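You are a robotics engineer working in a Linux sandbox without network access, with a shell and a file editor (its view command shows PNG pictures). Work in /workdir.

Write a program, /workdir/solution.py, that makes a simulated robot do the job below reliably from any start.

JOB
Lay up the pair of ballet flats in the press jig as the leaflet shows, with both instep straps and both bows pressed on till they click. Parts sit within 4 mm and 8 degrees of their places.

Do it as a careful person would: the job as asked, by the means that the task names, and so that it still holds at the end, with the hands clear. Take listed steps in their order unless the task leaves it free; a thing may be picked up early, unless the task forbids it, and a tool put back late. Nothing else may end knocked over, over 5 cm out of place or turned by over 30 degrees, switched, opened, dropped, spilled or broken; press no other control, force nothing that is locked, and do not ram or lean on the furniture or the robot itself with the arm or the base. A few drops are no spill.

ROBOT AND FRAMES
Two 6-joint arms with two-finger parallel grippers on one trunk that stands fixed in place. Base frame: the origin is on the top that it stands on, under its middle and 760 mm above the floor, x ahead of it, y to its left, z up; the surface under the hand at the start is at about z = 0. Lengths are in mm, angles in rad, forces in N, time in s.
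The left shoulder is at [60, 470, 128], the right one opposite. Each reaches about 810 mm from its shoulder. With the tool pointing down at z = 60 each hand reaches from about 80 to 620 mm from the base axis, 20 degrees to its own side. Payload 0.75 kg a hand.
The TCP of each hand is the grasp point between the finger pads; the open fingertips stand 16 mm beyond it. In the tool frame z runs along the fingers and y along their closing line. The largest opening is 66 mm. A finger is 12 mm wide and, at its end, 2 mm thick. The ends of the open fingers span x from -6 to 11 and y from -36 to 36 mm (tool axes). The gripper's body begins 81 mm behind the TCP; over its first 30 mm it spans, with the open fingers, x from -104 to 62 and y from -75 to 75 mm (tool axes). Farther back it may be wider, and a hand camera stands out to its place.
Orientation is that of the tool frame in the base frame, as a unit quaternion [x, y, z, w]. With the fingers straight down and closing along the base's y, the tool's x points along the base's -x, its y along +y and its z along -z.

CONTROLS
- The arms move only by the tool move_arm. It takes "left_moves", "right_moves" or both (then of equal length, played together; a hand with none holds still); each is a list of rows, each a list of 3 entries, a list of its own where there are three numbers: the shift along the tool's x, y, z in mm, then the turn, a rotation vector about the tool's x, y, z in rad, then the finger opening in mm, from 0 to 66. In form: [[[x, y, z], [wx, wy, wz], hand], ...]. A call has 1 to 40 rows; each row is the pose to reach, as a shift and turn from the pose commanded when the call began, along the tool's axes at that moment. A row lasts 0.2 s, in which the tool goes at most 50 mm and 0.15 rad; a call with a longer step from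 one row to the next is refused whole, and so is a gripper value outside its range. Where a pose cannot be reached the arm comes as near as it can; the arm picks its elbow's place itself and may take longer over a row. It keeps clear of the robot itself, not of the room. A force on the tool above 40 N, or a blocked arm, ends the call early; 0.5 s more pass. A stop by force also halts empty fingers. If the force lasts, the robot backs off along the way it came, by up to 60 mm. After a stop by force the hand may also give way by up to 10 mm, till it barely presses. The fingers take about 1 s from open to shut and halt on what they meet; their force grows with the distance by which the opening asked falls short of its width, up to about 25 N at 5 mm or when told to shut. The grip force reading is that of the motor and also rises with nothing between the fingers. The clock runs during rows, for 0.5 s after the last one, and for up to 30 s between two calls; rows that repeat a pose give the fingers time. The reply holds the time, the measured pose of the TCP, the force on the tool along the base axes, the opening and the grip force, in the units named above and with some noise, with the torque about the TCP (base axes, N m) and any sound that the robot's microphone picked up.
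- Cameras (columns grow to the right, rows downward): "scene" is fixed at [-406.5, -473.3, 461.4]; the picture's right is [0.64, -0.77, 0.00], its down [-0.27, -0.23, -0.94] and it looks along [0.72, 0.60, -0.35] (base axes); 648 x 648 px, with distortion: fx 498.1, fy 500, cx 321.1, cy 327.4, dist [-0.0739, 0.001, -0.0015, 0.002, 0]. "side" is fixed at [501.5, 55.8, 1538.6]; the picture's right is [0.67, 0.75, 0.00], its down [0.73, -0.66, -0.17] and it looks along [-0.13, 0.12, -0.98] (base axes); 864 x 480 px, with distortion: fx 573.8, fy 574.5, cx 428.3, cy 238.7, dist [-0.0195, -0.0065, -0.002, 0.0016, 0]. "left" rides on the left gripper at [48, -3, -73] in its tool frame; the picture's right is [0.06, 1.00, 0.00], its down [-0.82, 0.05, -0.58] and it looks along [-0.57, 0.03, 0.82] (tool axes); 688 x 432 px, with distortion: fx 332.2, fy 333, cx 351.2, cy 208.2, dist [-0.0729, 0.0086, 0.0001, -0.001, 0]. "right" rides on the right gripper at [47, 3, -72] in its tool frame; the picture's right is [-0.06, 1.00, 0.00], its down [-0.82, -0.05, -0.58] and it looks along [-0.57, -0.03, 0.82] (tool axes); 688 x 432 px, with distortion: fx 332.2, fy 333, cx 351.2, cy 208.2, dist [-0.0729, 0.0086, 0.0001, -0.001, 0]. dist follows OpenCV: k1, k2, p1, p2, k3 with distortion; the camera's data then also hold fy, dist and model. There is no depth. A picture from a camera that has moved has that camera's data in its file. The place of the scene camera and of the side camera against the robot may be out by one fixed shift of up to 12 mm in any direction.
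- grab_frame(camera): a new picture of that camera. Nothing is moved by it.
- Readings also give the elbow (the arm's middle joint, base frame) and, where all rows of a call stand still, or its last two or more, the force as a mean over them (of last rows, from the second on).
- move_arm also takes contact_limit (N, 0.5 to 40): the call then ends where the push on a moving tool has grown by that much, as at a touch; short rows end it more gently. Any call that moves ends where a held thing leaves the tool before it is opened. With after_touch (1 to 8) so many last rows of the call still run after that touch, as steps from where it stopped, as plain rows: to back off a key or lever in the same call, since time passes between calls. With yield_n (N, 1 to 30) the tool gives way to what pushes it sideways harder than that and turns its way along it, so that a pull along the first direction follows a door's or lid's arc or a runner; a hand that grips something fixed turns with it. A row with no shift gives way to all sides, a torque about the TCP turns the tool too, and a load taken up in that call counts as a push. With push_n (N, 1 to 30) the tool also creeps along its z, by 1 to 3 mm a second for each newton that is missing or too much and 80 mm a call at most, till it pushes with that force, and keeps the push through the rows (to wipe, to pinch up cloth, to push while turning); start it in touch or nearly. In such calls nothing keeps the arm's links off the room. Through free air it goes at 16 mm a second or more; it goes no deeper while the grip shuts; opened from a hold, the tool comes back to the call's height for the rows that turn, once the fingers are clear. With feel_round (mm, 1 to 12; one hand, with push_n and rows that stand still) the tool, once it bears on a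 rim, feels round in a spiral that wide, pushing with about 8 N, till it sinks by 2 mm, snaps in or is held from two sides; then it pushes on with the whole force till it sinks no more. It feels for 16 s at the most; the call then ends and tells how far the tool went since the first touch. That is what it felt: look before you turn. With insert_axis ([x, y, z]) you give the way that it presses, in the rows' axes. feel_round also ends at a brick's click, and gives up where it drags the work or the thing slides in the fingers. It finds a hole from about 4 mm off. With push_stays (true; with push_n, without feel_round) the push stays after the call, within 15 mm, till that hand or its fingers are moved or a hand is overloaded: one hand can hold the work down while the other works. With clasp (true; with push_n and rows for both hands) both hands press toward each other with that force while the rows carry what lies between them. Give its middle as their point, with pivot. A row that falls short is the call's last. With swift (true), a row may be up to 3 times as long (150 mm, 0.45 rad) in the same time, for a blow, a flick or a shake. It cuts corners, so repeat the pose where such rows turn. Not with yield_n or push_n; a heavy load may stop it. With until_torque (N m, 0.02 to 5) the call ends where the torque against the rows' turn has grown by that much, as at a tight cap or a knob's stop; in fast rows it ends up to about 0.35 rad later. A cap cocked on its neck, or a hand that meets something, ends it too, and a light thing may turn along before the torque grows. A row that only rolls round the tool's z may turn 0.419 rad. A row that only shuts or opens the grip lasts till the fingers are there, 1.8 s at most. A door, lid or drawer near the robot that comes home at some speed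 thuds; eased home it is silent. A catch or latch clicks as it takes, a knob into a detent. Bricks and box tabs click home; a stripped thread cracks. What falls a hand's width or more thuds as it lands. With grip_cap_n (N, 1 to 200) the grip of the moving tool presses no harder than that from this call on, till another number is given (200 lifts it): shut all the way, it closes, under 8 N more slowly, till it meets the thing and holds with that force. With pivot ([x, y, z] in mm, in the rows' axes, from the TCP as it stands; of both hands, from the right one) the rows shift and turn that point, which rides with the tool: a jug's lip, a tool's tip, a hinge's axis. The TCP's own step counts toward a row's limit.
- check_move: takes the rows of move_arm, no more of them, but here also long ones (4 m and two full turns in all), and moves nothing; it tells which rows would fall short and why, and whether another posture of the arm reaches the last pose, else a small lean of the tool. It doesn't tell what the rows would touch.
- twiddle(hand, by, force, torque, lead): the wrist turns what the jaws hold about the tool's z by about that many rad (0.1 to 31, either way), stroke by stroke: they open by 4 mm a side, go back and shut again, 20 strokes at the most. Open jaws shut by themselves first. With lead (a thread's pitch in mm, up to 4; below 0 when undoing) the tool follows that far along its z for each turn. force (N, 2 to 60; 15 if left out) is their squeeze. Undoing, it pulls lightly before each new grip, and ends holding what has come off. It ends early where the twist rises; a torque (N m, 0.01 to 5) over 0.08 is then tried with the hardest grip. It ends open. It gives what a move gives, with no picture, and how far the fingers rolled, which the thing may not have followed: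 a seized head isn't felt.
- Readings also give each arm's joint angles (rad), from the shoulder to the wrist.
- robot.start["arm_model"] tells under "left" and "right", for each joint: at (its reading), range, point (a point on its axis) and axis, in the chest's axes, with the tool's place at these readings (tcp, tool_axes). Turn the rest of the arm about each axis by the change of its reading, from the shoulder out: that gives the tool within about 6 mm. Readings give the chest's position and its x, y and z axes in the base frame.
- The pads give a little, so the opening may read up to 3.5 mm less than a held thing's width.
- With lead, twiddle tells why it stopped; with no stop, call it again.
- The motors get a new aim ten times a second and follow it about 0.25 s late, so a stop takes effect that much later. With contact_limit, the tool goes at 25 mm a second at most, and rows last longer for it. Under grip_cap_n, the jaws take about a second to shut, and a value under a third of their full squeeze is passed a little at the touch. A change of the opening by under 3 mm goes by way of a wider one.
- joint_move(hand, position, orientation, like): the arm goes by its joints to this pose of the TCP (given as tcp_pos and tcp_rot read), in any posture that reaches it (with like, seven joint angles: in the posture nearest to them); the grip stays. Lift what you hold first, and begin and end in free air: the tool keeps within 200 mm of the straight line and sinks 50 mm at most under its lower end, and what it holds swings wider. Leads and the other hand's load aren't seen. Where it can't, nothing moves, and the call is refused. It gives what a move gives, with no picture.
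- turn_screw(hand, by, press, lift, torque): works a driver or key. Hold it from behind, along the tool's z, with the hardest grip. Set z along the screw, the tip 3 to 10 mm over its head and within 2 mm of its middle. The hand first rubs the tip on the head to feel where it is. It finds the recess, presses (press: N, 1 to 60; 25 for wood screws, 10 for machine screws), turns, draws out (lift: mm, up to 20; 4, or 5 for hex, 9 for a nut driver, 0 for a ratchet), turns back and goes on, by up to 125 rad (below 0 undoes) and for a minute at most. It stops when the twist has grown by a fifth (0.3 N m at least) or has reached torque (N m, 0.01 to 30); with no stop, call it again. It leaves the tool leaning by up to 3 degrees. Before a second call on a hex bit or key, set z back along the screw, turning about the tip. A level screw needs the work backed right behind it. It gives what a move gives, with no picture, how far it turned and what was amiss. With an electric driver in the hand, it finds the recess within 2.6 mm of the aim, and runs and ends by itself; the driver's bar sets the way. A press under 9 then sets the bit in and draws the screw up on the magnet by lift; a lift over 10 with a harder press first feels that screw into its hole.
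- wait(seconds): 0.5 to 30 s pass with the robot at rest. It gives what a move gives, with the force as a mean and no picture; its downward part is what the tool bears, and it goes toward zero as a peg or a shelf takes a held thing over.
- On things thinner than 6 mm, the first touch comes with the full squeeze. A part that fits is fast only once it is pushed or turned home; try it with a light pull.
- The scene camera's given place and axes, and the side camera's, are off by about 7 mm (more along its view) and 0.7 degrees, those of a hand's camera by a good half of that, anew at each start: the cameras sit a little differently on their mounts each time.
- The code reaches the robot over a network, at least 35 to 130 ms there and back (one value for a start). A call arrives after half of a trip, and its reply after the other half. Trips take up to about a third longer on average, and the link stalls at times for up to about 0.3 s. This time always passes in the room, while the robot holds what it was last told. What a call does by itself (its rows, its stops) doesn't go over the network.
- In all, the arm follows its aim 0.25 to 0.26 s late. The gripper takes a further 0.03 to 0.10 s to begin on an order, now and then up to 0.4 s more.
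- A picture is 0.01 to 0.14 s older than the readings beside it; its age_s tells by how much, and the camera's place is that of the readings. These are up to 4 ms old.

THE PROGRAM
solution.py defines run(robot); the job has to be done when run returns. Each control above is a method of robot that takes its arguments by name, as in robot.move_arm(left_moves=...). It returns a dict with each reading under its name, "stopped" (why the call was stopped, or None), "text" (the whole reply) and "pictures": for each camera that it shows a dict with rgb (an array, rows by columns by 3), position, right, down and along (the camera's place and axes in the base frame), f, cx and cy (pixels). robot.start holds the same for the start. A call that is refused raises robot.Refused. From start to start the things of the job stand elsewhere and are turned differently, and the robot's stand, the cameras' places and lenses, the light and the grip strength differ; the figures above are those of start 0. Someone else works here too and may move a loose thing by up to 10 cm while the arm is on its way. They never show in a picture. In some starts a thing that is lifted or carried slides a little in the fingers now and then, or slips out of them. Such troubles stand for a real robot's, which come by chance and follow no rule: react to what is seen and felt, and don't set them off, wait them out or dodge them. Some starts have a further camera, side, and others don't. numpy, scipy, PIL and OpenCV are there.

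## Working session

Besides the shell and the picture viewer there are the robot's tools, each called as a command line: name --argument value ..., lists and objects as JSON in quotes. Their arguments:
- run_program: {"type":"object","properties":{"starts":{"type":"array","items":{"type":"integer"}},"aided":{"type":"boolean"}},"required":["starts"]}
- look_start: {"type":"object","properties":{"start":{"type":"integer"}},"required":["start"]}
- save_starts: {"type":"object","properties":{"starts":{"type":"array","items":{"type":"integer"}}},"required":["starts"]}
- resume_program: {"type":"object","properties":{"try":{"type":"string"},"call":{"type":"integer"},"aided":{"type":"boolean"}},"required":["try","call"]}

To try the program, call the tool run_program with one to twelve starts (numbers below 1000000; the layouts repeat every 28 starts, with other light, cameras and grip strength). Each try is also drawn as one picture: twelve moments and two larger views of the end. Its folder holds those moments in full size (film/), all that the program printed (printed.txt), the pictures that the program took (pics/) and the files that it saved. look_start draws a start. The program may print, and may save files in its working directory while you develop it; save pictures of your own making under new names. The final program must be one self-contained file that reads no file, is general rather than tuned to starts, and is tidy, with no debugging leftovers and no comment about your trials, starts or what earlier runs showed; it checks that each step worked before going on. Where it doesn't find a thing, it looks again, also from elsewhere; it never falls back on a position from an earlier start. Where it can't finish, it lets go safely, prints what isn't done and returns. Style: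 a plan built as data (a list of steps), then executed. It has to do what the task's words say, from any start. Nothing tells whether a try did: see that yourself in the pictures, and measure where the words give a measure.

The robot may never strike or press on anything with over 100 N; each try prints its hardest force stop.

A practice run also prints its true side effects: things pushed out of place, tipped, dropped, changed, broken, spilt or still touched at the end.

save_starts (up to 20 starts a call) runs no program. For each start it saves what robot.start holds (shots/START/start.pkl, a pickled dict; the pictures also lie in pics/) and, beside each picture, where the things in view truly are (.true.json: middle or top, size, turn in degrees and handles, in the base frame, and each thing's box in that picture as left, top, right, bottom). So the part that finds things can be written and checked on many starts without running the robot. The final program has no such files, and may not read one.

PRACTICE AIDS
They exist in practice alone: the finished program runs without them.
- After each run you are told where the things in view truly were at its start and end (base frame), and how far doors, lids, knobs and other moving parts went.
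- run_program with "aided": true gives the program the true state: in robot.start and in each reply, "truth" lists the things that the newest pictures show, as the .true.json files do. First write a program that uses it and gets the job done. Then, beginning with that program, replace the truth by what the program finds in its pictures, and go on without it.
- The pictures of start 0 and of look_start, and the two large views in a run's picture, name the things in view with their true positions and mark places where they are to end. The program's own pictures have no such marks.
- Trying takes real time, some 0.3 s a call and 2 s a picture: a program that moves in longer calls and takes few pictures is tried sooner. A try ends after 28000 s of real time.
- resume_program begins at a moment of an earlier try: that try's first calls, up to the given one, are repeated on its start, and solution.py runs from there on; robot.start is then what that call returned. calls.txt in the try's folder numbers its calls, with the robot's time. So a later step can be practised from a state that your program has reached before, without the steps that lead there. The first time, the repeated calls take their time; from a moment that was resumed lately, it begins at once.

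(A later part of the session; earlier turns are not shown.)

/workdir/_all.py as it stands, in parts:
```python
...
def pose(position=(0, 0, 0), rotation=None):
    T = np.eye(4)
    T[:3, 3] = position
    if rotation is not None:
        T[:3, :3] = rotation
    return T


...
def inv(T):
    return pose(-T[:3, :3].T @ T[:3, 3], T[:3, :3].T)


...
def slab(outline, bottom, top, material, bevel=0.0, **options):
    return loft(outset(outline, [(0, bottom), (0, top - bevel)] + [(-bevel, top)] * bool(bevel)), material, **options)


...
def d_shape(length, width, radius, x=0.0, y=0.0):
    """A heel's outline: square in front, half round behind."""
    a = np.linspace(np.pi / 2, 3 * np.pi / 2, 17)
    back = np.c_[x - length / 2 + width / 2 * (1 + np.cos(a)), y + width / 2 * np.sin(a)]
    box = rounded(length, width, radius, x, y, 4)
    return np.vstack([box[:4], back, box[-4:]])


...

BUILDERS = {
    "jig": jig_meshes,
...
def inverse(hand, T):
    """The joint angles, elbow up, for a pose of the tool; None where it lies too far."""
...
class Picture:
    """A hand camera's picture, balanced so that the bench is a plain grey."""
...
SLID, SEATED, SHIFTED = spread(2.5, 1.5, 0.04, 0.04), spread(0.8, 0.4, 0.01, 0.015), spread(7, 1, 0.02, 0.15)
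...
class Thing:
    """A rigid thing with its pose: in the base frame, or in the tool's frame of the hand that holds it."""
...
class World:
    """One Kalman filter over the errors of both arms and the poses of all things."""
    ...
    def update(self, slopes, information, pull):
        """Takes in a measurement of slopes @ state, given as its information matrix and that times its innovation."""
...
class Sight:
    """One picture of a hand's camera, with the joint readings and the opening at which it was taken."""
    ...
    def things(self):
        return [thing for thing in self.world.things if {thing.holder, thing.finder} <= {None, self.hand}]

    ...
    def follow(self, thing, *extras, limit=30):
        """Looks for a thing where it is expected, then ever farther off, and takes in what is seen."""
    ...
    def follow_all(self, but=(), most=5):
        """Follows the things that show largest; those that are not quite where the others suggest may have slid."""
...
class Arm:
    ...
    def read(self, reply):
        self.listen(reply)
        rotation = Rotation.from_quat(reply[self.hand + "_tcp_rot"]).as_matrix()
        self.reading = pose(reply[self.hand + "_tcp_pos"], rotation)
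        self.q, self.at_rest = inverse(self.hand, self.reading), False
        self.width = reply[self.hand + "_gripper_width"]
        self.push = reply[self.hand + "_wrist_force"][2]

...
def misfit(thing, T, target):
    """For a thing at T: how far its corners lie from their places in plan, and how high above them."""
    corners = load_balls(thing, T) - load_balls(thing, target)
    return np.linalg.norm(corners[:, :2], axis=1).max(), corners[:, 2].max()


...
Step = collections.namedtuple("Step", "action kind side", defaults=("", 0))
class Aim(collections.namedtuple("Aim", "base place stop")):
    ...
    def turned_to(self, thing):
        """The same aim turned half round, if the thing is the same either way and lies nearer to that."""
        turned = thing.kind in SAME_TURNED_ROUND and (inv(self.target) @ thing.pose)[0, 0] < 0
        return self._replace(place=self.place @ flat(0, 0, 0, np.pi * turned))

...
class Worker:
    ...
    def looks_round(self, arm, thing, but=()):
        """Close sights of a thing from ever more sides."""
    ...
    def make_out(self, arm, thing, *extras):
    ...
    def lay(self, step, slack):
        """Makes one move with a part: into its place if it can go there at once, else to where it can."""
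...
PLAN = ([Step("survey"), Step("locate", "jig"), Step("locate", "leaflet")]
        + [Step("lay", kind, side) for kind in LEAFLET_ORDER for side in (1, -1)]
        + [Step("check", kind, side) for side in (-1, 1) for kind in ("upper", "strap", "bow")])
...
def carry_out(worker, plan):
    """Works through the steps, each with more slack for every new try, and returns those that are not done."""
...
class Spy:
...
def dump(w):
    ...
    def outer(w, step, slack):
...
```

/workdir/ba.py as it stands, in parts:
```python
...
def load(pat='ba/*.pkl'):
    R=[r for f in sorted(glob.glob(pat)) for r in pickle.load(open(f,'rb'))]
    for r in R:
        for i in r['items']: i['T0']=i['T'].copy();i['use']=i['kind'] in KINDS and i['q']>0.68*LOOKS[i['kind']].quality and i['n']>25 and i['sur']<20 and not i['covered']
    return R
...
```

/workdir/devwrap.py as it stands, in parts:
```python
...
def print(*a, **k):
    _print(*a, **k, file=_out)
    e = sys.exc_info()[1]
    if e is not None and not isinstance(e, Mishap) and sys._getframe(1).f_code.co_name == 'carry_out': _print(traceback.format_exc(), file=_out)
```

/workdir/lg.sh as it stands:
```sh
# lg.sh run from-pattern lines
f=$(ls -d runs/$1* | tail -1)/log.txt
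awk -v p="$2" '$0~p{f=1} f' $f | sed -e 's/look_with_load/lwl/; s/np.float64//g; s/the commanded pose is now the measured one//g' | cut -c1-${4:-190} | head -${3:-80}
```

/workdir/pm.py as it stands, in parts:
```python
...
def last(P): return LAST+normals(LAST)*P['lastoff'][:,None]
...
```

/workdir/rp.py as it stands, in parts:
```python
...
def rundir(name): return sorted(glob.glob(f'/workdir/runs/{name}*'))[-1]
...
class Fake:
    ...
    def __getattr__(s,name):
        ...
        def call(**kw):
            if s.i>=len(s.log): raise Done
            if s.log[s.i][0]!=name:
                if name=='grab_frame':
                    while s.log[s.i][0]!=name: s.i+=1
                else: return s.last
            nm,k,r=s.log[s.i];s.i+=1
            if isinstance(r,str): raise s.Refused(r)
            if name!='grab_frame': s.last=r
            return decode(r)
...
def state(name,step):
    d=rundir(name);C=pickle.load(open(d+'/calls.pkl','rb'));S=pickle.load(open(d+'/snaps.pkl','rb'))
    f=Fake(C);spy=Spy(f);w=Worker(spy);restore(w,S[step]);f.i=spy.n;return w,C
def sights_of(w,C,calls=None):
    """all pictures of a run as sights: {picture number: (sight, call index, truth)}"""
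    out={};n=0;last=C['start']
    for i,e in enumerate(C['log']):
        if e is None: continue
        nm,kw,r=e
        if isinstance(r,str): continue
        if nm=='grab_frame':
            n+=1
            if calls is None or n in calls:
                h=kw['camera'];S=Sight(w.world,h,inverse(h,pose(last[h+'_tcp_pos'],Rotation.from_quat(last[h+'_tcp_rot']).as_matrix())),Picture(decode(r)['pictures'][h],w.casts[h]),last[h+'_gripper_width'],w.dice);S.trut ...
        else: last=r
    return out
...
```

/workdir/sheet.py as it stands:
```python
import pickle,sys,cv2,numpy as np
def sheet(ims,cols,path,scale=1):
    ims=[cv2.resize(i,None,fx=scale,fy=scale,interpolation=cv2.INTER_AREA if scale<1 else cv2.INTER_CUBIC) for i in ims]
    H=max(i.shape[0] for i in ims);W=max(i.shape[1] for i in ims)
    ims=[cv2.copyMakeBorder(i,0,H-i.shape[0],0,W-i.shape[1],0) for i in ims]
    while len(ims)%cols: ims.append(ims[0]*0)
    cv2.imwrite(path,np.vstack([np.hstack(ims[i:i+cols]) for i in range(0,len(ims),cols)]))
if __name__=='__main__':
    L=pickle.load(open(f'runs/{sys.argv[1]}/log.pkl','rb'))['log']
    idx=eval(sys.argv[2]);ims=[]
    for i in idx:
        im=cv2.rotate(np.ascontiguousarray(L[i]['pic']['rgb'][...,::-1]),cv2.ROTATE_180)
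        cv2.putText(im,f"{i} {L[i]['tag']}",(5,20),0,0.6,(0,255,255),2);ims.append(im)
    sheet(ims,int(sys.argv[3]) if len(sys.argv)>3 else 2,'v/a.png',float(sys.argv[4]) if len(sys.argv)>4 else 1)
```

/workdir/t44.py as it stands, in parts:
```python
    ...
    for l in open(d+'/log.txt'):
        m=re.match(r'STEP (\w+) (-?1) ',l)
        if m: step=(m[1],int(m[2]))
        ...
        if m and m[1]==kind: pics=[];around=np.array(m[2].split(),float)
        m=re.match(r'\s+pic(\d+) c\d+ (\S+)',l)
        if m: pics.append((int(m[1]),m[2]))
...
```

```bash
cd /workdir && cat src/f_world.py; sed -n 1,140p src/h_finding.py
```

```text
# ---------------------------------------------------------------- what is known of the arms and the things

def spread(across, up, tilt, turn):
    return np.array([across, across, up, tilt, tilt, turn])


SLID, SEATED, SHIFTED = spread(2.5, 1.5, 0.04, 0.04), spread(0.8, 0.4, 0.01, 0.015), spread(7, 1, 0.02, 0.15)
SWUNG = np.array([6, 2, 5, 0.04, 0.15, 0.06])
# An arm's errors: its joints' zeros, its stand, its flange, and a part that wanders with the posture.
ARM_SPREAD = np.r_[0.04, 0.015, 0.015, 0.045, 0.04, 0.05, spread(6, 6, 0.006, 0.006), spread(0.6, 0.6, 0.004, 0.004),
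                   spread(0.4, 0.4, 0.002, 0.002)]
ARM_SLOT = {hand: slice(24 * k, 24 * k + 24) for k, hand in enumerate(HANDS)}


class Thing:
    """A rigid thing with its pose: in the base frame, or in the tool's frame of the hand that holds it."""

    def __init__(self, kind, side, T, topple=()):
        self.kind, self.side, self.pose, self.topple = kind, side, T, topple
        self.holder, self.finder, self.failures = None, None, 0
        self.quality = self.weakest = 0.0
        self.covered = self.handled = self.relayed = self.strayed = False

    @property
    def meshes(self):
        return meshes_of(self.kind, self.side, self.topple)

    @property
    def points(self):
        return points_of(self.kind, self.side, self.topple)

    @property
    def size(self):
        return np.ptp(self.points, axis=0)

    @property
    def middle(self):
        return carry(self.pose, (0, 0, self.size[2] / 2))

    def on_nearest_face(self):
        """The same thing in the same pose, but counted as lying on the face that is nearest to being its lowest."""
        own = self.pose @ lie_of(self.kind, self.side, self.topple)
        return min((Thing(self.kind, self.side, own @ inv(lie_of(self.kind, self.side, topple)), topple)
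                    for topple in ((), *FACES.get(self.kind, ()))), key=lambda thing: lean(thing.pose))


class World:
    """One Kalman filter over the errors of both arms and the poses of all things."""

    def __init__(self):
        self.clicked, self.popped, self.failed_holds = False, False, []
        self.wipe()

    def wipe(self):
        self.errors = {hand: np.zeros(24) for hand in HANDS}
        self.mounts, self.postures, self.things, self.lost = {}, {}, [], {}
        self.covariance = np.diag(np.tile(ARM_SPREAD, 2) ** 2)

    @contextlib.contextmanager
    def supposing(self):
        """What is added or taken in within this block is undone after it."""
        things, covariance = list(self.things), self.covariance.copy()
        errors, poses = {hand: self.errors[hand].copy() for hand in HANDS}, [thing.pose for thing in things]
        postures = dict(self.postures)
        yield
        self.things, self.covariance, self.errors, self.postures = things, covariance, errors, postures
        for thing, T in zip(things, poses):
            thing.pose = T

    def all_of(self, kind):
        return [thing for thing in self.things if thing.kind == kind]

    def start_anew(self, hand):
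        """Forgets the things that only this arm knows, and keeps its errors as a good guess only."""
        for thing in [thing for thing in self.things if thing.finder == hand]:
            self.forget(thing)
        slot = ARM_SLOT[hand]
        self.covariance[slot, slot] = 2 * self.covariance[slot, slot] + 0.01 * np.diag(ARM_SPREAD ** 2)

    def stand_and_flange(self, hand):
        errors, at = self.errors[hand], pose(shoulder(hand))
        return at @ step_pose(errors[6:12]) @ inv(at), step_pose(errors[12:18] + errors[18:])

    def tool(self, hand, q):
        """Where the tool truly is at these joint readings."""
        stand, flange = self.stand_and_flange(hand)
        return stand @ forward(hand, q + self.errors[hand][:6]) @ flange

    def joints(self, hand, T):
        """The joint readings at which the tool truly is at T; None where there are none."""
        stand, flange = self.stand_and_flange(hand)
        q = inverse(hand, inv(stand) @ T @ inv(flange))
        return None if q is None else q - self.errors[hand][:6]

    def slot(self, thing):
        first = 48 + 6 * self.things.index(thing)
        return slice(first, first + 6)

    def add(self, hand, q, thing, doubt):
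        """Adds a thing that this hand's camera has shown, so that its place in plan is as unsure as the hand's."""
        self.things.append(thing)
        self.covariance = np.pad(self.covariance, (0, 6))
        slopes = adjoint(inv(thing.pose) @ self.tool(hand, q)) @ self.tool_slopes(hand, q)
        slopes[2:5] = 0
        self.change_frame(thing, thing.pose, slopes, None)
        self.loosen(thing, doubt)

    def forget(self, thing):
        slot = self.slot(thing)
        self.covariance = np.delete(np.delete(self.covariance, slot, 0), slot, 1)
        self.things.remove(thing)

    def lose(self, thing, around):
        """Drops a thing from the map, to be searched for round this place."""
        self.lost[thing.kind] = around
        self.forget(thing)

    def loosen(self, thing, doubt):
        self.covariance[self.slot(thing), self.slot(thing)] += np.diag(doubt ** 2)

    def wander(self, hand, q):
        """In a new posture, part of what the last pictures told about the tool's place no longer holds."""
        keep, self.postures[hand] = np.exp(-1.5 * np.linalg.norm(q - self.postures.get(hand, q))), q
        slot = slice(ARM_SLOT[hand].stop - 6, ARM_SLOT[hand].stop)
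        self.errors[hand][18:] *= keep
        self.covariance[slot] *= keep
        self.covariance[:, slot] *= keep
        self.covariance[slot, slot] += np.diag(ARM_SPREAD[18:] ** 2 * (1 - keep ** 2))

    def tool_slopes(self, hand, q):
        slopes = np.zeros((6, len(self.covariance)))
        slopes[:, ARM_SLOT[hand]] = np.hstack([jacobian(hand, q + self.errors[hand][:6]),
                                               adjoint(inv(self.tool(hand, q)) @ pose(shoulder(hand))), np.eye(6), np.eye(6)])
        return slopes

    def in_tool(self, hand, q, thing):
        """A thing's pose in the tool's frame, and how its step there hangs on the filter's state."""
        T = thing.pose if thing.holder else inv(self.tool(hand, q)) @ thing.pose
        slopes = np.zeros((6, len(self.covariance))) if thing.holder else -adjoint(inv(T)) @ self.tool_slopes(hand, q)
        slopes[:, self.slot(thing)] += np.eye(6)
        return T, slopes

    def change_frame(self, thing, T, slopes, holder):
        change = np.eye(len(self.covariance))
        change[self.slot(thing)] = slopes
        self.covariance = change @ self.covariance @ change.T
        thing.pose, thing.holder = T, holder

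    def take(self, hand, q, thing):
        self.change_frame(thing, *self.in_tool(hand, q, thing), hand)

    def leave(self, hand, q, thing):
        slopes = adjoint(inv(thing.pose)) @ self.tool_slopes(hand, q)
        slopes[:, self.slot(thing)] += np.eye(6)
        self.change_frame(thing, self.tool(hand, q) @ thing.pose, slopes, None)

    def seat(self, thing, base, place, doubt):
        """Puts a thing at this place in the frame of another."""
        slopes = np.zeros((6, len(self.covariance)))
        slopes[:, self.slot(base)] = adjoint(inv(place))
        self.change_frame(thing, base.pose @ place, slopes, None)
        self.loosen(thing, doubt)

    def update(self, slopes, information, pull):
        """Takes in a measurement of slopes @ state, given as its information matrix and that times its innovation."""
        linked = self.covariance @ slopes.T
        gain = linked @ np.linalg.inv(np.eye(len(pull)) + information @ slopes @ linked)
        state = gain @ pull
        self.covariance -= gain @ information @ linked.T
        self.covariance = (self.covariance + self.covariance.T) / 2
        for hand in HANDS:
            self.errors[hand] += state[ARM_SLOT[hand]]
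        for thing, step in zip(self.things, state[48:].reshape(-1, 6)):
            thing.pose = thing.pose @ step_pose(step)

    def pin(self, thing, T, doubt):
        """Takes in that a thing's pose is T."""
        slopes = np.zeros((6, len(self.covariance)))
        slopes[:, self.slot(thing)] = np.eye(6)
        self.update(slopes, np.diag(doubt ** -2.0), pose_step(inv(thing.pose) @ T) / doubt ** 2)

    def tie(self, thing, base, place, doubt):
        """Takes in that a thing lies at this place in the frame of another, unless that is too great a surprise."""
        now = inv(base.pose) @ thing.pose
        slopes = np.zeros((6, len(self.covariance)))
        slopes[:, self.slot(thing)], slopes[:, self.slot(base)] = np.eye(6), -adjoint(inv(now))
        step = pose_step(inv(now) @ place)
        if step @ np.linalg.solve(slopes @ self.covariance @ slopes.T + np.diag(doubt ** 2), step) > 40:
            return False
        self.update(slopes, np.diag(doubt ** -2.0), step / doubt ** 2)
        return True


# ---------------------------------------------------------------- finding things in a picture

# For each kind: the material that betrays it, the height at which it is kept, the share of its edges that shows in a
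# true fit, the turns (degrees) that its colour alone cannot tell apart, and the kinds that show the same colour.
Looks = collections.namedtuple("Looks", "material height quality turns alike")
LOOKS = {
    "insole": Looks("insole", PEDESTAL_TOP, 0.78, (0, 180), ()),
    "upper": Looks("pink", 0, 0.58, (0, 180), ()),
    "sole": Looks("sole", 0, 0.70, (0, 180), ("tray",)),
    "jig": Looks("rubber", 0, 0.62, (0, 180), ()),
    "leaflet": Looks("pink", 0, 0.65, (0,), ("upper",)),
    "tray": Looks("wood", 0, 0.65, (0,), ("sole",)),
    "heel": Looks("heel", 0, 0.78, (0, 60, 120, 180, 240, 300), ("upper",)),
    "cushion": Looks("cushion", PEDESTAL_TOP, 0.78, (0, 90), ()),
    "gel": Looks("gel", PEDESTAL_TOP, 0.70, (0, 45, 90, 135), ()),
    "shank": Looks("steel", PEDESTAL_TOP, 0.78, (0,), ("jig",)),
    "strap": Looks("pink", 0, 0.72, (0,), ("upper",)),
    "bow": Looks("gold", 0, 0.60, (0, 30, 60, 90, 120, 150), ("upper", "strap")),
}
LARGE_KINDS = ("insole", "upper", "sole", "jig", "leaflet", "tray")


def on_work_area(points):
    x, y = points[..., 0], np.abs(points[..., 1])
    from_shoulder = np.hypot(x - shoulder("left")[0], y - shoulder("left")[1])
    return (x > -90) & (from_shoulder < 710) & (from_shoulder > 95) & (np.hypot(x, y) > 55)


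@functools.lru_cache(None)
def probes_of(kind, topple=()):
    """Points that show the kind's material, and points round them that do not, each with the side it is seen from."""
    if kind == "leaflet":
        inside = on_leaflet([(u + du, v + dv) for u, v in LEAFLET_SHOES for du, dv in ((0, 0), (2, 3), (-2, -3))])
        outside = on_leaflet([(u, v) for u in (-160, -50, -10, 30, 60, 141, 170) for v in (25, 50, 75, 100)])
        return [(points, np.tile([-1.0, 0, 0.6], (len(points), 1))) for points in (inside, outside)]
    meshes = [mesh for mesh in meshes_of(kind, 1, topple) if mesh.material == LOOKS[kind].material]
    corners = np.vstack([mesh.points[mesh.faces] for mesh in meshes])
    normals = np.cross(corners[:, 1] - corners[:, 0], corners[:, 2] - corners[:, 0])
    area = np.linalg.norm(normals, axis=1) * (unit(normals)[:, 2] > -0.3)
    dice = np.random.default_rng(0)
    face = np.searchsorted(np.cumsum(area), (np.arange(60) + 0.5) / 60 * area.sum())
    inside = (dice.dirichlet(np.ones(3), 60)[..., None] * corners[face]).sum(1), unit(normals[face])
    plan = np.zeros((300, 300), np.uint8)
    for triangle in corners:
        cv2.fillConvexPoly(plan, np.int32(triangle[:, :2].round() + 150), 1)
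    margin = int(np.clip(np.sqrt(plan.sum()) / 10, 3, 7))
    plan = cv2.dilate(plan, cv2.getStructuringElement(cv2.MORPH_ELLIPSE, (2 * margin + 1,) * 2))
    border = np.vstack(cv2.findContours(plan, cv2.RETR_EXTERNAL, cv2.CHAIN_APPROX_NONE)[0])[:, 0] - 150.0
    border = border[np.linspace(0, len(border), 36, endpoint=False).astype(int)]
    points = corners.reshape(-1, 3)
    distance = np.linalg.norm(border[:, None] - points[:, :2], axis=2)
    nearby = distance < distance.min(1, keepdims=True) + 5
    outward = ring(unit(grown(border, -1) - border), 0)
    outside = np.vstack([ring(border, np.where(nearby, points[:, 2], np.inf).min(1)),
                         ring(border, np.where(nearby, points[:, 2], 0).max(1))])
    return inside, (outside, np.vstack([outward, -outward]) + [0, 0, 0.2])


def colour_scores(picture, layer, camera, probes, places, height):
    """For places (x, y, turn): how much more a thing's material shows on it than round it."""
    c, s, zero = np.cos(places[:, 2]), np.sin(places[:, 2]), np.zeros(len(places))
    turns = np.stack([c, -s, zero, s, c, zero, zero, zero, zero + 1], 1).reshape(-1, 3, 3)
    offsets = ring(places[:, :2], height) - camera[:3, 3]
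    to_camera = np.float32(turns.transpose(0, 2, 1) @ camera[:3, :3])
    eyes = np.float32(-(offsets[:, None] @ turns))
    means, shares = [], []
    for points, normals in probes:
        rays = np.float32(points) - eyes
        facing = (rays * np.float32(normals)).sum(2) < 0
        value, shown = np.moveaxis(picture.sample(layer, rays @ to_camera), 2, 0) * facing
        means.append(value.sum(1) / (shown.sum(1) + 1))
        shares.append(shown.sum(1) / (facing.sum(1) + 1e-6))
    return (means[0] - means[1]) * np.minimum(np.minimum(*shares) / 0.75, 1) ** 0.7


def colour_layer(sight, kind, astray):
    """For each pixel how much it looks like this kind and like nothing known, and whether it tells anything."""
    looks, picture = LOOKS[kind], sight.picture
    known = np.zeros(picture.clear.shape, bool)
    for thing in sorted(sight.things, key=lambda thing: thing.pose[2, 3]):
        if thing.kind in (kind, "leaflet") + looks.alike:
            known[sight.cover(thing, looks.material if astray else None)] = True
        elif astray and thing.kind in HANDED:
            known[sight.cover(thing)] = False
    alike = picture.layer(looks.material) * (picture.oddness() if astray and looks.material == "steel" else 1)
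    return np.float32(np.dstack([alike * ~known, picture.clear & ~(known & astray)]))


def colour_places(sight, kind, within, astray=False, topple=()):
    """Poses at which the colours of the picture would fit a thing of this kind, each with its score."""
    picture, camera, dice = sight.picture, sight.camera, sight.dice
    layer, probes, found = colour_layer(sight, kind, astray), probes_of(kind, topple), []
    count, labels, boxes, _ = cv2.connectedComponentsWithStats(np.uint8(layer[..., 0] > 0.5))
    anchors = probes[0][0]
    breadth = np.ptp(anchors[:, :2], axis=0)
    for label in 1 + np.argsort(-boxes[1:, cv2.CC_STAT_AREA])[:12]:
        if boxes[label, cv2.CC_STAT_AREA] < 8:
            break
        pixels = np.argwhere(labels == label)[:, ::-1]
        some = pixels[dice.integers(len(pixels), size=600)]
        resting_share = 20 if topple and kind in HANDED else 75
        height = np.percentile(sight.heights(some[:60]), resting_share) + 2 if astray else LOOKS[kind].height
        rays = picture.rays(some) @ camera[:3, :3].T
        anchor, turn = anchors[dice.integers(len(anchors), size=600)], dice.uniform(-np.pi, np.pi, 600)
        depth = (height + anchor[:, 2] - camera[2, 3]) / np.minimum(rays[:, 2], -1e-3)
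        if kind != "leaflet" and len(pixels) * (np.median(depth) / picture.focal) ** 2 < 0.06 * breadth.prod():
            continue
        spot = (camera[:3, 3] + rays * depth[:, None]) @ [1, 1j, 0] - anchor @ [1, 1j, 0] * np.exp(1j * turn)
        places = np.c_[spot.real, spot.imag, turn]
        places = places[within(places)]
        if len(places) < 20:
            continue
        jitter = np.array([0.12 * breadth.min() + 1] * 2 + [0.15])
        for _ in range(4):
            scores = colour_scores(picture, layer, camera, probes, places, height)
            best = np.argsort(-scores)[:16]
            top, score = places[best], scores[best[0]]
            if score < 0.15:
                break
            places, jitter = np.vstack([top, np.repeat(top, 14, 0) + dice.normal(size=(224, 3)) * jitter]), 0.55 * jitter
        if score > (0.25 if astray else 0.35):
            found.append((score, flat(top[0, 0], top[0, 1], height, top[0, 2])))
    return found


def take_in_all(sights, thing, doubt):
    """Adds a thing, fits it in each of the sights and notes how well it shows in these."""
    sights[0].world.add(sights[0].hand, sights[0].q, thing, doubt)
    thing.quality, scores, weights = 0.0, [], []
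    for sight in sights:
        fit = sight.fit(thing)
        if fit.quality > 0.4 and fit.surprise < 30:
            sight.take_in(thing, fit)
        elif not scores:
            return
        scores.append((fit.quality, fit.weakest) if fit.surprise < 30 else (0, 0))
        weights.append(fit.count)
    if sum(weights) > (60 if thing.kind in LARGE_KINDS else 14):
```

```bash
cd /workdir && cat > t57.py <<'EOF'
from rp import *
import rp, io
G=Worker.make_out.__globals__
mode=sys.argv[1]
if mode=='nopins':
    G['BUILDERS']['heel']=lambda: [slab(d_shape(49.9, 46.0, 3.3), 0, 7.4, "heel", 0.3)]
elif mode!='pins': exec(open(mode).read(),G)
G['meshes_of'].cache_clear(); G['points_of'].cache_clear()
def sits(self, thing, aim, slack, arm=None):
    aim=aim.turned_to(thing); out=['pre %.1f/%.1f'%misfit(thing, thing.pose, aim.target)]
    n=0
    for sight in self.looks_round(arm, thing, [thing]):
        ok=sight.follow(thing, SLID); f=sight.fits[thing]
        out.append('p%d %d q%.2f n%d j%.0f %.1f/%.1f'%(self.robot.npic,ok,f.quality,f.count,f.jump,*misfit(thing, thing.pose, aim.target)))
        n+=1
        if n>=NP: break
    print('  ',' | '.join(out)); raise Done
Worker.sits=sits
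NP=int(os.environ.get('NP',5))
for run,side in eval(sys.argv[2]):
    w,C=state(run,('heel',side)); print(run,side,end='')
    try: carry_out(w,PLAN[PLAN.index(Step('lay','heel',side)):])
    except Done: pass
EOF
L="[('038_start101',1),('038_start93',1),('038_start97',1),('038_start99',1),('036_start87',1)]"
python3 t57.py pins "$L" 2>&1 | grep -v '^   pic\|^     \|^   !!' ; python3 t57.py nopins "$L" 2>&1 | grep -v '^   pic\|^     \|^   !!'
```

```text
038_start101 1STEP heel 1 call 69 real 0 cpu 1
   pre 0.5/0.1 | p26 1 q0.78 n149 j9 1.7/1.9 | p27 1 q0.91 n151 j11 1.6/2.1 | p28 1 q0.82 n137 j4 1.9/2.2 | p29 1 q0.69 n150 j4 2.0/2.6 | p30 1 q0.86 n133 j7 2.0/2.6
038_start93 1STEP heel 1 call 69 real 2 cpu 4
   RELAY heel+1 top() [528.  355.5   6.9] yaw -174 lean 0 q0.98
   LOST heel [528. 357.   0.]
lay left heel: the heel is not where it was
   SEARCH heel 4 views cpu 16: heel+1 top() [450.3 399.2   6.9] yaw 169 lean 0 q0.95 TRUE [452.0, 394.0, 7.0] 169.0 tilt 0
   pre 1.1/0.0 | p32 1 q0.91 n133 j17 2.3/4.0 | p33 1 q0.82 n129 j24 2.5/5.2 | p34 1 q0.74 n132 j2 1.8/3.5 | p35 1 q0.81 n130 j1 1.9/3.2 | p36 1 q0.89 n127 j38 2.6/6.1
038_start97 1STEP heel 1 call 69 real 13 cpu 24
   pre 0.4/0.2 | p26 1 q0.82 n135 j11 2.1/1.6 | p27 1 q0.73 n134 j6 1.6/0.9 | p28 1 q0.67 n132 j6 1.7/1.6 | p29 1 q0.75 n131 j21 1.9/3.4 | p30 1 q0.89 n137 j43 3.1/6.4
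038_start99 1STEP heel 1 call 69 real 14 cpu 27
   pre 1.0/0.1 | p26 1 q0.88 n119 j3 1.3/0.9 | p27 1 q0.84 n141 j14 1.2/4.0 | p28 1 q0.75 n139 j2 1.0/3.4 | p29 1 q0.95 n138 j2 0.9/3.1 | p30 1 q0.91 n138 j1 0.9/2.9
036_start87 1STEP heel 1 call 69 real 16 cpu 30
   RELAY heel+1 top(0, 180) [482.8 508.    0.5] yaw -61 lean 0 q0.98
   REFUSED 89 joint_move it found no way there; nothing moved
   LOST heel [ 61. 240.  28.]
   SEARCH heel 4 views cpu 20: heel+1 top() [ 89.9 240.3   8.2] yaw -1 lean 0 q0.92 TRUE [87.0, 242.0, 7.0] 179.0 tilt 180
   LOST heel [ 91. 241.   2.]
lay left heel: the heel lies upside down
   RELAY heel+1 top(0, 180) [ 88.9 241.    6.7] yaw 179 lean 0 q1.00
   REFUSED 143 joint_move it found no way there; nothing moved
   LOST heel [ 61. 240.  28.]
   SEARCH heel 4 views cpu 20: heel+1 top() [ 90.4 241.    6.7] yaw 3 lean 0 q0.91 TRUE [87.0, 242.0, 7.0] 3.0 tilt 0
   pre 0.7/0.1 | p45 1 q0.87 n138 j4 1.1/1.1 | p46 1 q0.89 n133 j20 2.2/4.1 | p47 1 q0.72 n141 j14 0.3/3.4 | p48 1 q0.82 n135 j9 0.9/1.7 | p49 1 q0.82 n136 j2 0.8/1.9
038_start101 1STEP heel 1 call 69 real 0 cpu 1
   pre 0.5/0.1 | p26 1 q0.78 n149 j9 1.5/1.9 | p27 1 q0.91 n151 j11 1.3/2.1 | p28 1 q0.82 n137 j4 1.7/2.2 | p29 1 q0.69 n150 j4 1.7/2.6 | p30 1 q0.86 n133 j7 1.7/2.6
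038_start93 1STEP heel 1 call 69 real 2 cpu 4
   RELAY heel+1 top() [528.  355.5   3.7] yaw -174 lean 0 q0.98
   LOST heel [528. 357.   0.]
lay left heel: the heel is not where it was
   SEARCH heel 4 views cpu 17: heel+1 top() [450.2 399.2   3.7] yaw 169 lean 0 q0.95 TRUE [452.0, 394.0, 7.0] 169.0 tilt 0
   pre 1.1/0.0 | p32 1 q0.92 n130 j16 2.3/4.0 | p33 1 q0.80 n127 j8 1.4/2.4 | p34 1 q0.77 n131 j16 1.7/2.1 | p35 1 q0.83 n131 j39 2.8/6.0 | p36 1 q0.89 n131 j41 2.8/6.4
038_start97 1STEP heel 1 call 69 real 13 cpu 25
   pre 0.4/0.2 | p26 1 q0.82 n135 j12 2.0/1.6 | p27 1 q0.75 n136 j7 1.3/0.9 | p28 1 q0.75 n137 j46 2.1/4.6 | p29 1 q0.71 n138 j2 1.5/3.7 | p30 1 q0.88 n137 j38 2.9/5.9
038_start99 1STEP heel 1 call 69 real 15 cpu 28
   pre 1.0/0.1 | p26 1 q0.88 n119 j3 1.3/0.9 | p27 1 q0.84 n141 j14 1.2/4.0 | p28 1 q0.75 n139 j2 1.0/3.4 | p29 1 q0.95 n138 j2 0.9/3.1 | p30 1 q0.91 n138 j1 0.9/2.9
036_start87 1STEP heel 1 call 69 real 17 cpu 31
   RELAY heel+1 top(0, 180) [482.8 508.   -2.7] yaw -61 lean 0 q0.98
   REFUSED 96 joint_move it found no way there; nothing moved
lay left heel: the heel does not show in the fingers
   LOST heel [ 70. 240.   0.]
   SEARCH heel 4 views cpu 25: heel+1 top() [ 90.9 241.3   5.2] yaw -1 lean 0 q0.96 TRUE [87.0, 242.0, 7.0] 179.0 tilt 180
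   LOST heel [ 91. 241.   1.]
lay left heel: the heel is not where it was
   SEARCH heel 17 views cpu 51: heel+1 top() [252.3 248.3  17.5] yaw -1 lean 0 q0.74 TRUE [248.0, 252.0, 17.0] 0.0 tilt 0
lay left heel: 'NoneType' object has no attribute 'hand'
lay left heel: 'NoneType' object has no attribute 'hand'
lay left heel: 'NoneType' object has no attribute 'hand'
lay left heel: 'NoneType' object has no attribute 'hand'
lay left heel: 'NoneType' object has no attribute 'hand'
lay left heel: 'NoneType' object has no attribute 'hand'
lay left heel: 'NoneType' object has no attribute 'hand'
lay left heel: 'NoneType' object has no attribute 'hand'
lay left heel: 'NoneType' object has no attribute 'hand'
lay left heel: 'NoneType' object has no attribute 'hand'
```

```bash
cd /workdir && for r in 027 028 029 030 036 037 038; do echo -n "$r: "; ls -d runs/${r}_start* | sed 's/.*start//' | tr '\n' ' '; echo; done; for s in 101 93 97 99; do for f in runs/0[23]*_start$s/log.txt; do echo $f $(grep "sits heel" $f | awk '{print $3,$4,$5,$6}' | tr '\n' ';'); done; done; ./lg.sh 038_start101 "STEP heel 1" 36 170
```

```text
027: 86 87 89 90 91 93 94 95 96 97 
028: 100 101 102 103 104 105 106 94 98 99 
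029: 103 105 107 108 109 110 111 112 
030: 103 107 108 113 114 115 116 117 118 119 
036: 84 85 86 87 88 89 
037: 84 89 90 91 92 
038: 100 101 102 93 94 95 96 97 98 99 
runs/028_start101/log.txt True 2 0.9 1.5;True 2 0.6 1.1;
runs/038_start101/log.txt False 5 1.8 2.7;False 5 1.1 2.5;False 5 1.1 2.7;True 5 1.5 2.3;True 2 0.5 1.1;
runs/025_start93/log.txt True 2 1.0 1.4;True 2 1.3 0.8;
runs/027_start93/log.txt False 5 3.2 6.8;False 5 2.2 4.6;True 2 0.8 1.4;True 2 0.5 1.4;
runs/038_start93/log.txt False 5 2.5 5.3;False 5 2.2 5.0;False 5 2.3 4.7;True 2 1.4 2.0;False 5 1.0 3.9;True 3 1.3 1.8;
runs/027_start97/log.txt True 2 1.0 1.7;True 2 0.7 0.4;
runs/038_start97/log.txt False 5 2.2 4.2;True 2 0.8 1.8;False 5 1.2 2.1;True 2 2.0 2.1;False 5 2.5 5.2;False 5 3.6 7.5;True 2 0.4 0.8;
runs/028_start99/log.txt True 2 1.1 1.8;False 5 1.8 3.2;True 3 1.0 2.2;
runs/038_start99/log.txt False 5 0.9 3.1;False 5 0.9 3.1;True 2 0.8 0.4;False 5 1.0 2.3;True 2 0.8 1.9;True 2 0.8 1.1;True 2 0.5 1.3;
STEP heel 1 call 69 real 201 cpu 39
     hold left cost 0.2 [7.0, 0.0, 1.8, 5.5, 0.0, 45.6, 12.0] lean 0
   pic21 c73 make_out<reach_for cushion:0.96/78/1/1 gel:0.80/52/0/0 heel:0.81/148/1/1
     c76 approach off [0.7 0.2 0.3] yaw -0.1 trim [ 1  1 -2 -1  1  1] F4
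   pic22 c77 make_out<reach_for gel:0.98/41/0/0 heel:0.84/219/0/0
     c78 open 58 -> 58.0 moved [ 0.5 -0.7 -0.1] F4
     c81 approach off [ 0.4  0.6 -0.3] yaw 4.9 trim [-3  3 -2  3 -1 -2] F4
     c82 l lower  tip [255.9 555.5   3.7] off [-0.1 -0.1  1.3] dq [ 4 -7  1 -7  3 12] F4 w58.0
     c83 l lower  tip [255.9 555.4   2. ] off [-0.1 -0.1  0.9] dq [ 4 -4  0 -5  4  2] F5 w58.0
     c84 open 0 -> 44.9 moved [-0.   0.2 -0.9] F8
     c86 l rise   tip [255.3 555.6  41.5] off [-0.6 -0.   0.3] dq [ 0 -5  3 -2 -1 -1] F-5 w44.9
   pic23 c89 lwl<bring_near jig:0.85/236/1/1 sole:0.95/74/3/3 heel*:0.99/212/3/3
     c92 approach off [-0.2  0.2  0.9] yaw -4.0 trim [-1 -1  0  1  0 -3] F3
   pic24 c93 lwl<line_up jig:0.86/237/5/5 heel*:0.95/212/1/1
     c96 approach off [-0.  -0.1 -0.6] yaw 3.4 trim [-1  0  0  0 -1  0] F2
     c97 l lower  tip [255.2  51.9  16.6] off [-0.2 -0.1  0.6] dq [ 0 -3  3  1 -3 -2] F3 w44.9
   pic25 c99 lwl<put jig:0.84/289/1/1 heel*:0.91/211/1/1
     c100 open 56 -> 55.5 moved [-0.2 -0.3 -0.1] F3
     c102 l rise   tip [254.6  52.6  50.3] off [-0.2  0.5 -0.8] dq [ 0  1  1  0  1 -2] F-5 w55.5
     c103 open 66 -> 65.8 moved [-0.8 -0.1  1.2] F-5
   pic26 c106 look_closely<looks_round jig:0.77/332/3/3 upper:0.50/101/1/1 upper:0.83/37/0/0 heel:0.99/43/2/2 heel:0.76/144/4/14
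   pic27 c109 look_closely<looks_round jig:0.80/333/0/0 upper:0.68/165/1/1 sole:0.76/56/1/1 upper:0.84/183/1/1 heel:0.91/152/5/13
   pic28 c112 look_closely<looks_round jig:0.74/316/5/5 insole:0.97/32/3/3 shank:0.00/0/0/0 heel:0.81/133/11/11
   pic29 c115 look_closely<looks_round jig:0.83/263/2/2 upper:0.71/274/3/3 heel:0.71/148/2/2
   pic30 c118 look_closely<looks_round jig:0.78/350/1/1 upper:0.86/223/1/1 sole:0.78/66/0/0 heel:0.86/136/6/6
   sits heel False 5 1.8 2.7 TRUE [248.0, 52.0, 17.0] 0.0 tilt 0
lay left heel: the heel does not sit in its place
     c120 l rise   tip [237.7  73.9 111.4] off [-0.7  0.7 -0. ] dq [ 0 -1  1  1  3  4] F-5 w65.8
   pic31 c123 look_closely<looks_round jig:0.78/327/1/1 upper:0.50/113/1/1 upper:0.78/41/0/0 heel:0.99/43/1/1 heel:0.85/110/2/2
   pic32 c126 look_closely<looks_round jig:0.80/327/0/0 upper:0.68/171/1/1 sole:0.75/57/0/0 upper:0.86/185/1/1 heel:0.90/148/9/9
   pic33 c129 look_closely<looks_round jig:0.75/333/3/3 insole:0.95/34/3/3 shank:0.00/0/0/0 heel:0.81/127/2/36
   pic34 c132 look_closely<looks_round jig:0.82/281/2/2 upper:0.69/281/3/3 heel:0.75/112/2/13
   pic35 c135 look_closely<looks_round jig:0.76/351/1/1 upper:0.85/220/1/1 sole:0.84/62/0/0 heel:0.84/152/9/9
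   sits heel False 5 1.1 2.5 TRUE [248.0, 52.0, 17.0] 0.0 tilt 0
     hold left cost 1.8 [7.0, 0.0, 4.4, 5.5, 0.0, 45.6, 6.5] lean 2
   pic36 c138 make_out<reach_for jig:0.77/347/0/0 sole:0.91/56/1/1 heel:0.90/139/3/20
```

```bash
cd /workdir && cat t49.py; python3 t49.py heel "[('038_start101',[26,27,28,29,30]),('038_start97',[26,27,28,29,30]),('038_start93',[32,33,34,35,36])]"
```

```text
# crops round the fitted shank: python3 t49.py kind "[(run,[pics])]"
from rp import *
kind=sys.argv[1];ims=[]
for run,pics in eval(sys.argv[2]):
    d=rundir(run);C=pickle.load(open(d+'/calls.pkl','rb'));R={r['n']:r for r in pickle.load(open(d+'/records.pkl','rb'))}
    for n in pics:
        r=R[n];e=C['log'][r['call']-1]
        P=Picture(decode(e[2])['pictures'][e[1]['camera']],r['cast'])
        it=max((i for i in r['items'] if i['kind']==kind),key=lambda i:i['n'])
        pts=P.pixels(carry(it['T'],points_of(kind,it['side'],it['topple'])));c=pts.mean(0);h=max(np.ptp(pts,axis=0))*.65
        k=220/h;M=np.array([[-k,0,220+k*c[0]],[0,-k,220+k*c[1]]])
        im=cv2.warpAffine(np.clip(P.rgb[...,::-1],0,255).astype(np.uint8),M,(440,440),flags=cv2.INTER_CUBIC)
        for u in pts@M[:,:2].T+M[:,2]: cv2.circle(im,(int(u[0]),int(u[1])),2,(0,255,0),-1)
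        cv2.putText(im,f'{run} {n}',(3,15),0,.5,(0,255,255),1);ims.append(im)
while len(ims)%4: ims.append(0*ims[0])
cv2.imwrite('v/a.png',np.vstack([np.hstack(ims[i:i+4]) for i in range(0,len(ims),4)]))
```

View /workdir/v/a.png

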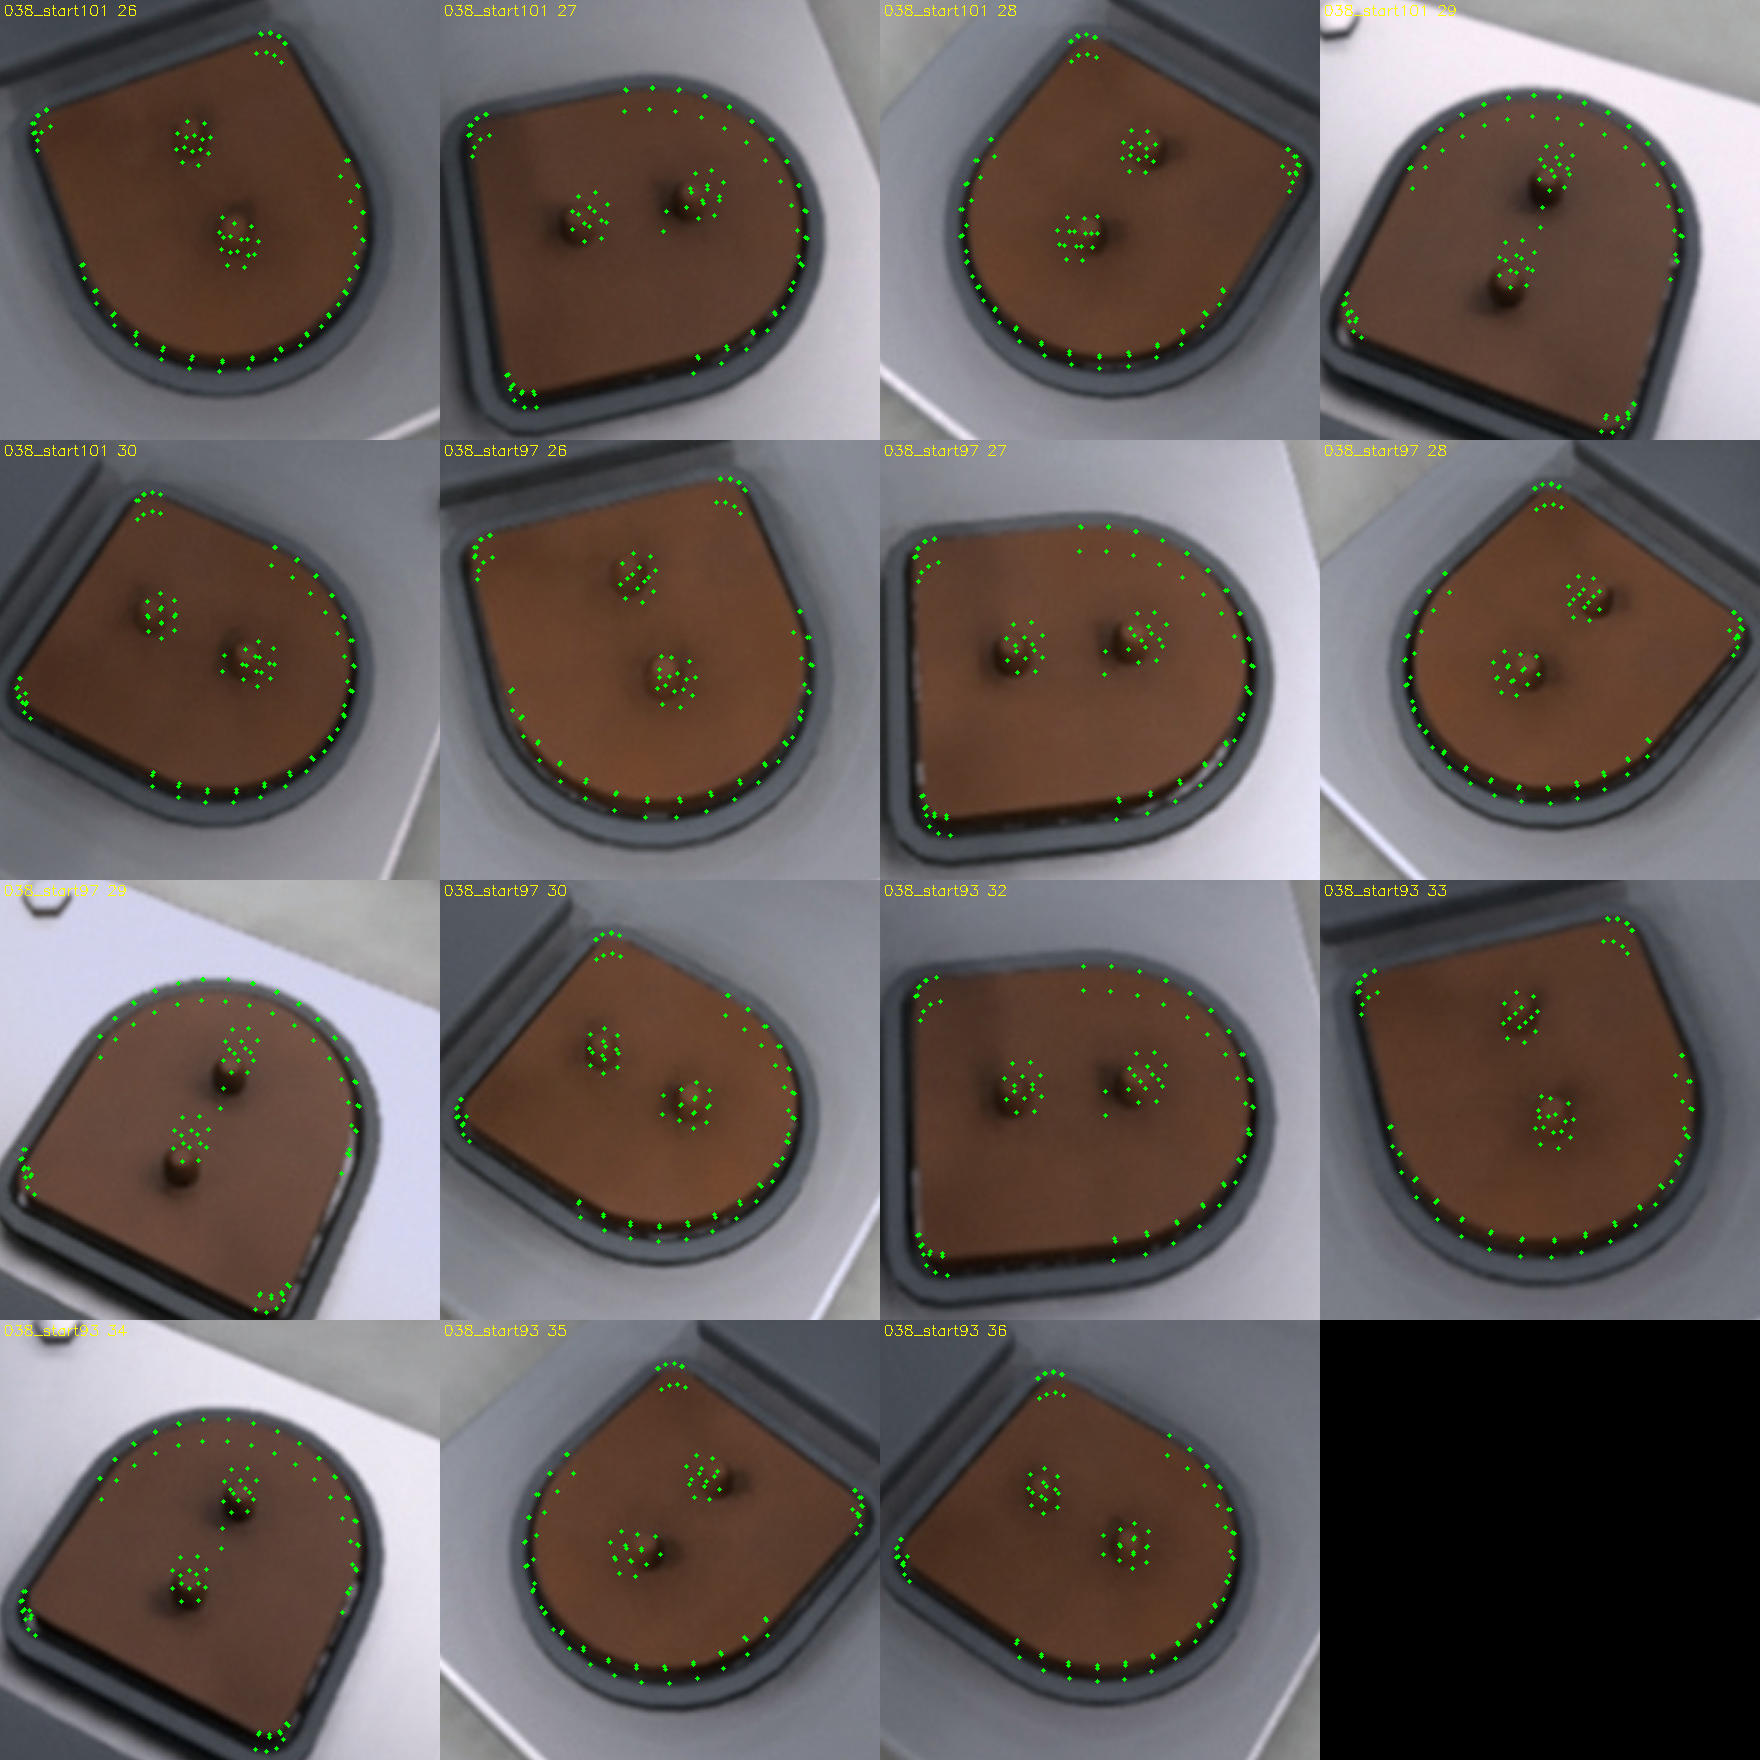

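```bash
cd /workdir && cat > t58.py <<'EOF'
# collects the state before each first "sits" after a transfer, with its pictures
from rp import *
import copy
G=Worker.make_out.__globals__
out=[]
def sits(self, thing, aim, slack, arm=None):
    if arm is None: raise Done
    spy=self.robot; f=spy.robot; log=f.log
    if not CUR: raise Done
    shots=[]; last=f.last; i=f.i; n=spy.npic
    k=0
    while i<len(log) and k<CUR[0]:
        nm,kw,r=log[i]; i+=1
        if isinstance(r,str): continue
        if nm=='grab_frame':
            h=arm.hand; k+=1
            if kw['camera']!=h: break
            shots.append((r['pictures'][h],inverse(h,pose(last[h+'_tcp_pos'],Rotation.from_quat(last[h+'_tcp_rot']).as_matrix())),last[h+'_gripper_width']))
        else: last=r
    if n==CUR[1]:
        W=self.world
        out.append(dict(name=CUR[2],world={k:v for k,v in W.__dict__.items() if k!='things'},things=[dict(t.__dict__) for t in W.things],thing=W.things.index(thing),base=W.things.index(aim.base),place=aim.turned_to(thing).place,hand=arm.hand,cast=self.casts[arm.hand],shots=shots,line=CUR[3]))
    raise Done
Worker.sits=sits
G['print']=lambda *a,**k: None
kinds=sys.argv[2].split(',')
for d in sorted(sum((glob.glob(f'runs/{p}_start*') for p in sys.argv[1].split(',')),[])):
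    if not os.path.exists(d+'/calls.pkl'): continue
    L=open(d+'/log.txt').read().split('\n'); name=os.path.basename(d)
    for i,l in enumerate(L):
        m=re.match(r'STEP (\w+) (-?1) ',l)
        if m and m[1] in kinds:
            pic=0
            for l2 in L[i+1:]:
                p=re.match(r'\s+pic(\d+)',l2)
                if p: pic=int(p[1])
                if l2.startswith(('STEP','lay ')) or 'RELAY' in l2 or 'DROP' in l2: break
                s=re.match(r'\s+sits \w+ (True|False) (\d+)',l2)
                if s:
                    CUR=(int(s[2]),pic-int(s[2]),(name,m[1],int(m[2])),l2)
                    try:
                        w,C=state(name+'' if os.path.isdir('runs/'+name) else name,(m[1],int(m[2]))) if rundir(name).endswith(name) else (None,None)
                        if w: w.lay(Step('lay',m[1],int(m[2])),0)
                    except (Done,Exception): pass
                    break
pickle.dump(out,open(sys.argv[3],'wb')); sys.stdout.write(f'{len(out)}\n')
EOF
(timeout 560 python3 t58.py 027,028,029 heel sits_a.pkl &  timeout 560 python3 t58.py 030,037,038 heel sits_b.pkl; wait); ls -la sits_*.pkl
```

```text
41
37
-rw-r--r-- 1 agent agent 17763173 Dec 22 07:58 sits_a.pkl
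-rw-r--r-- 1 agent agent 21516842 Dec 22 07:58 sits_b.pkl
```

```bash
cd /workdir && (timeout 570 python3 t58.py 027,028,029 insole,gel,sole sits_c.pkl &  timeout 570 python3 t58.py 030,038 insole,gel,sole sits_d.pkl; wait); ls -la sits_*.pkl
cat > t59.py <<'EOF'
from rp import *
G=Worker.make_out.__globals__
cases=sum((pickle.load(open(f,'rb')) for f in sys.argv[1].split(',')),[])
def build(c):
    W=World(); W.__dict__.update(pickle.loads(pickle.dumps(c['world']))); W.things=[]
    for d in c['things']:
        t=Thing(d['kind'],d['side'],d['pose']); t.__dict__.update(d); W.things.append(t)
    return W
_floor=Sight.floor
def variant(depth,tilt,flatb):
    def floor(thing,T,extra_blur=0.0):
        F=_floor(thing,T,extra_blur)
        if thing is CUR:
            size=thing.size[:2]; ray=inv(T)[:3,3]; blur=0.1+0.0006*np.linalg.norm(ray)
            F[:3,:3]+=np.outer(ray,ray)*((2*(blur+depth))**2-(2*blur)**2)/size.mean()**2
            F[3,3]=(3*(blur+tilt)/size[1])**2; F[4,4]=(3*(blur+tilt)/size[0])**2
            F[:3,:3]+=np.eye(3)*((blur+flatb)**2-blur**2)
        return F
    Sight.floor=staticmethod(floor)
for v in eval(sys.argv[2]):
    variant(*v); R=collections.defaultdict(list)
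    for c in cases:
        W=build(c); CUR=t=W.things[c['thing']]; base=W.things[c['base']]; dice=np.random.default_rng(1); row=[]
        for data,q,width in c['shots'][:2]:
            S=Sight(W,c['hand'],q,Picture(dict(data,rgb=np.ascontiguousarray(cv2.imdecode(data['rgb'],1)[...,::-1])),c['cast']),width,dice)
            S.follow_all([t]); S.follow(t,SLID); row.append(misfit(t,t.pose,base.pose@c['place']))
        tilt=int(c['line'].split()[-1]) if 'tilt' in c['line'] else 0
        if len(row)==2: R[t.kind,tilt>1].append(row[-1])
    for k,r in sorted(R.items()):
        r=np.array(r); print(v,k,len(r),'across',np.percentile(r[:,0],[50,90,100]).round(1),'high',np.percentile(r[:,1],[50,90,100]).round(1),'fail',int(((r[:,0]>2.2)|(r[:,1]>2)).sum()),flush=True)
EOF
```

```text
61
93
-rw-r--r-- 1 agent agent 17763173 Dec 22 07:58 sits_a.pkl
-rw-r--r-- 1 agent agent 21516842 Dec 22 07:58 sits_b.pkl
-rw-r--r-- 1 agent agent 45341220 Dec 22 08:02 sits_c.pkl
-rw-r--r-- 1 agent agent 30342889 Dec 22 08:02 sits_d.pkl
```

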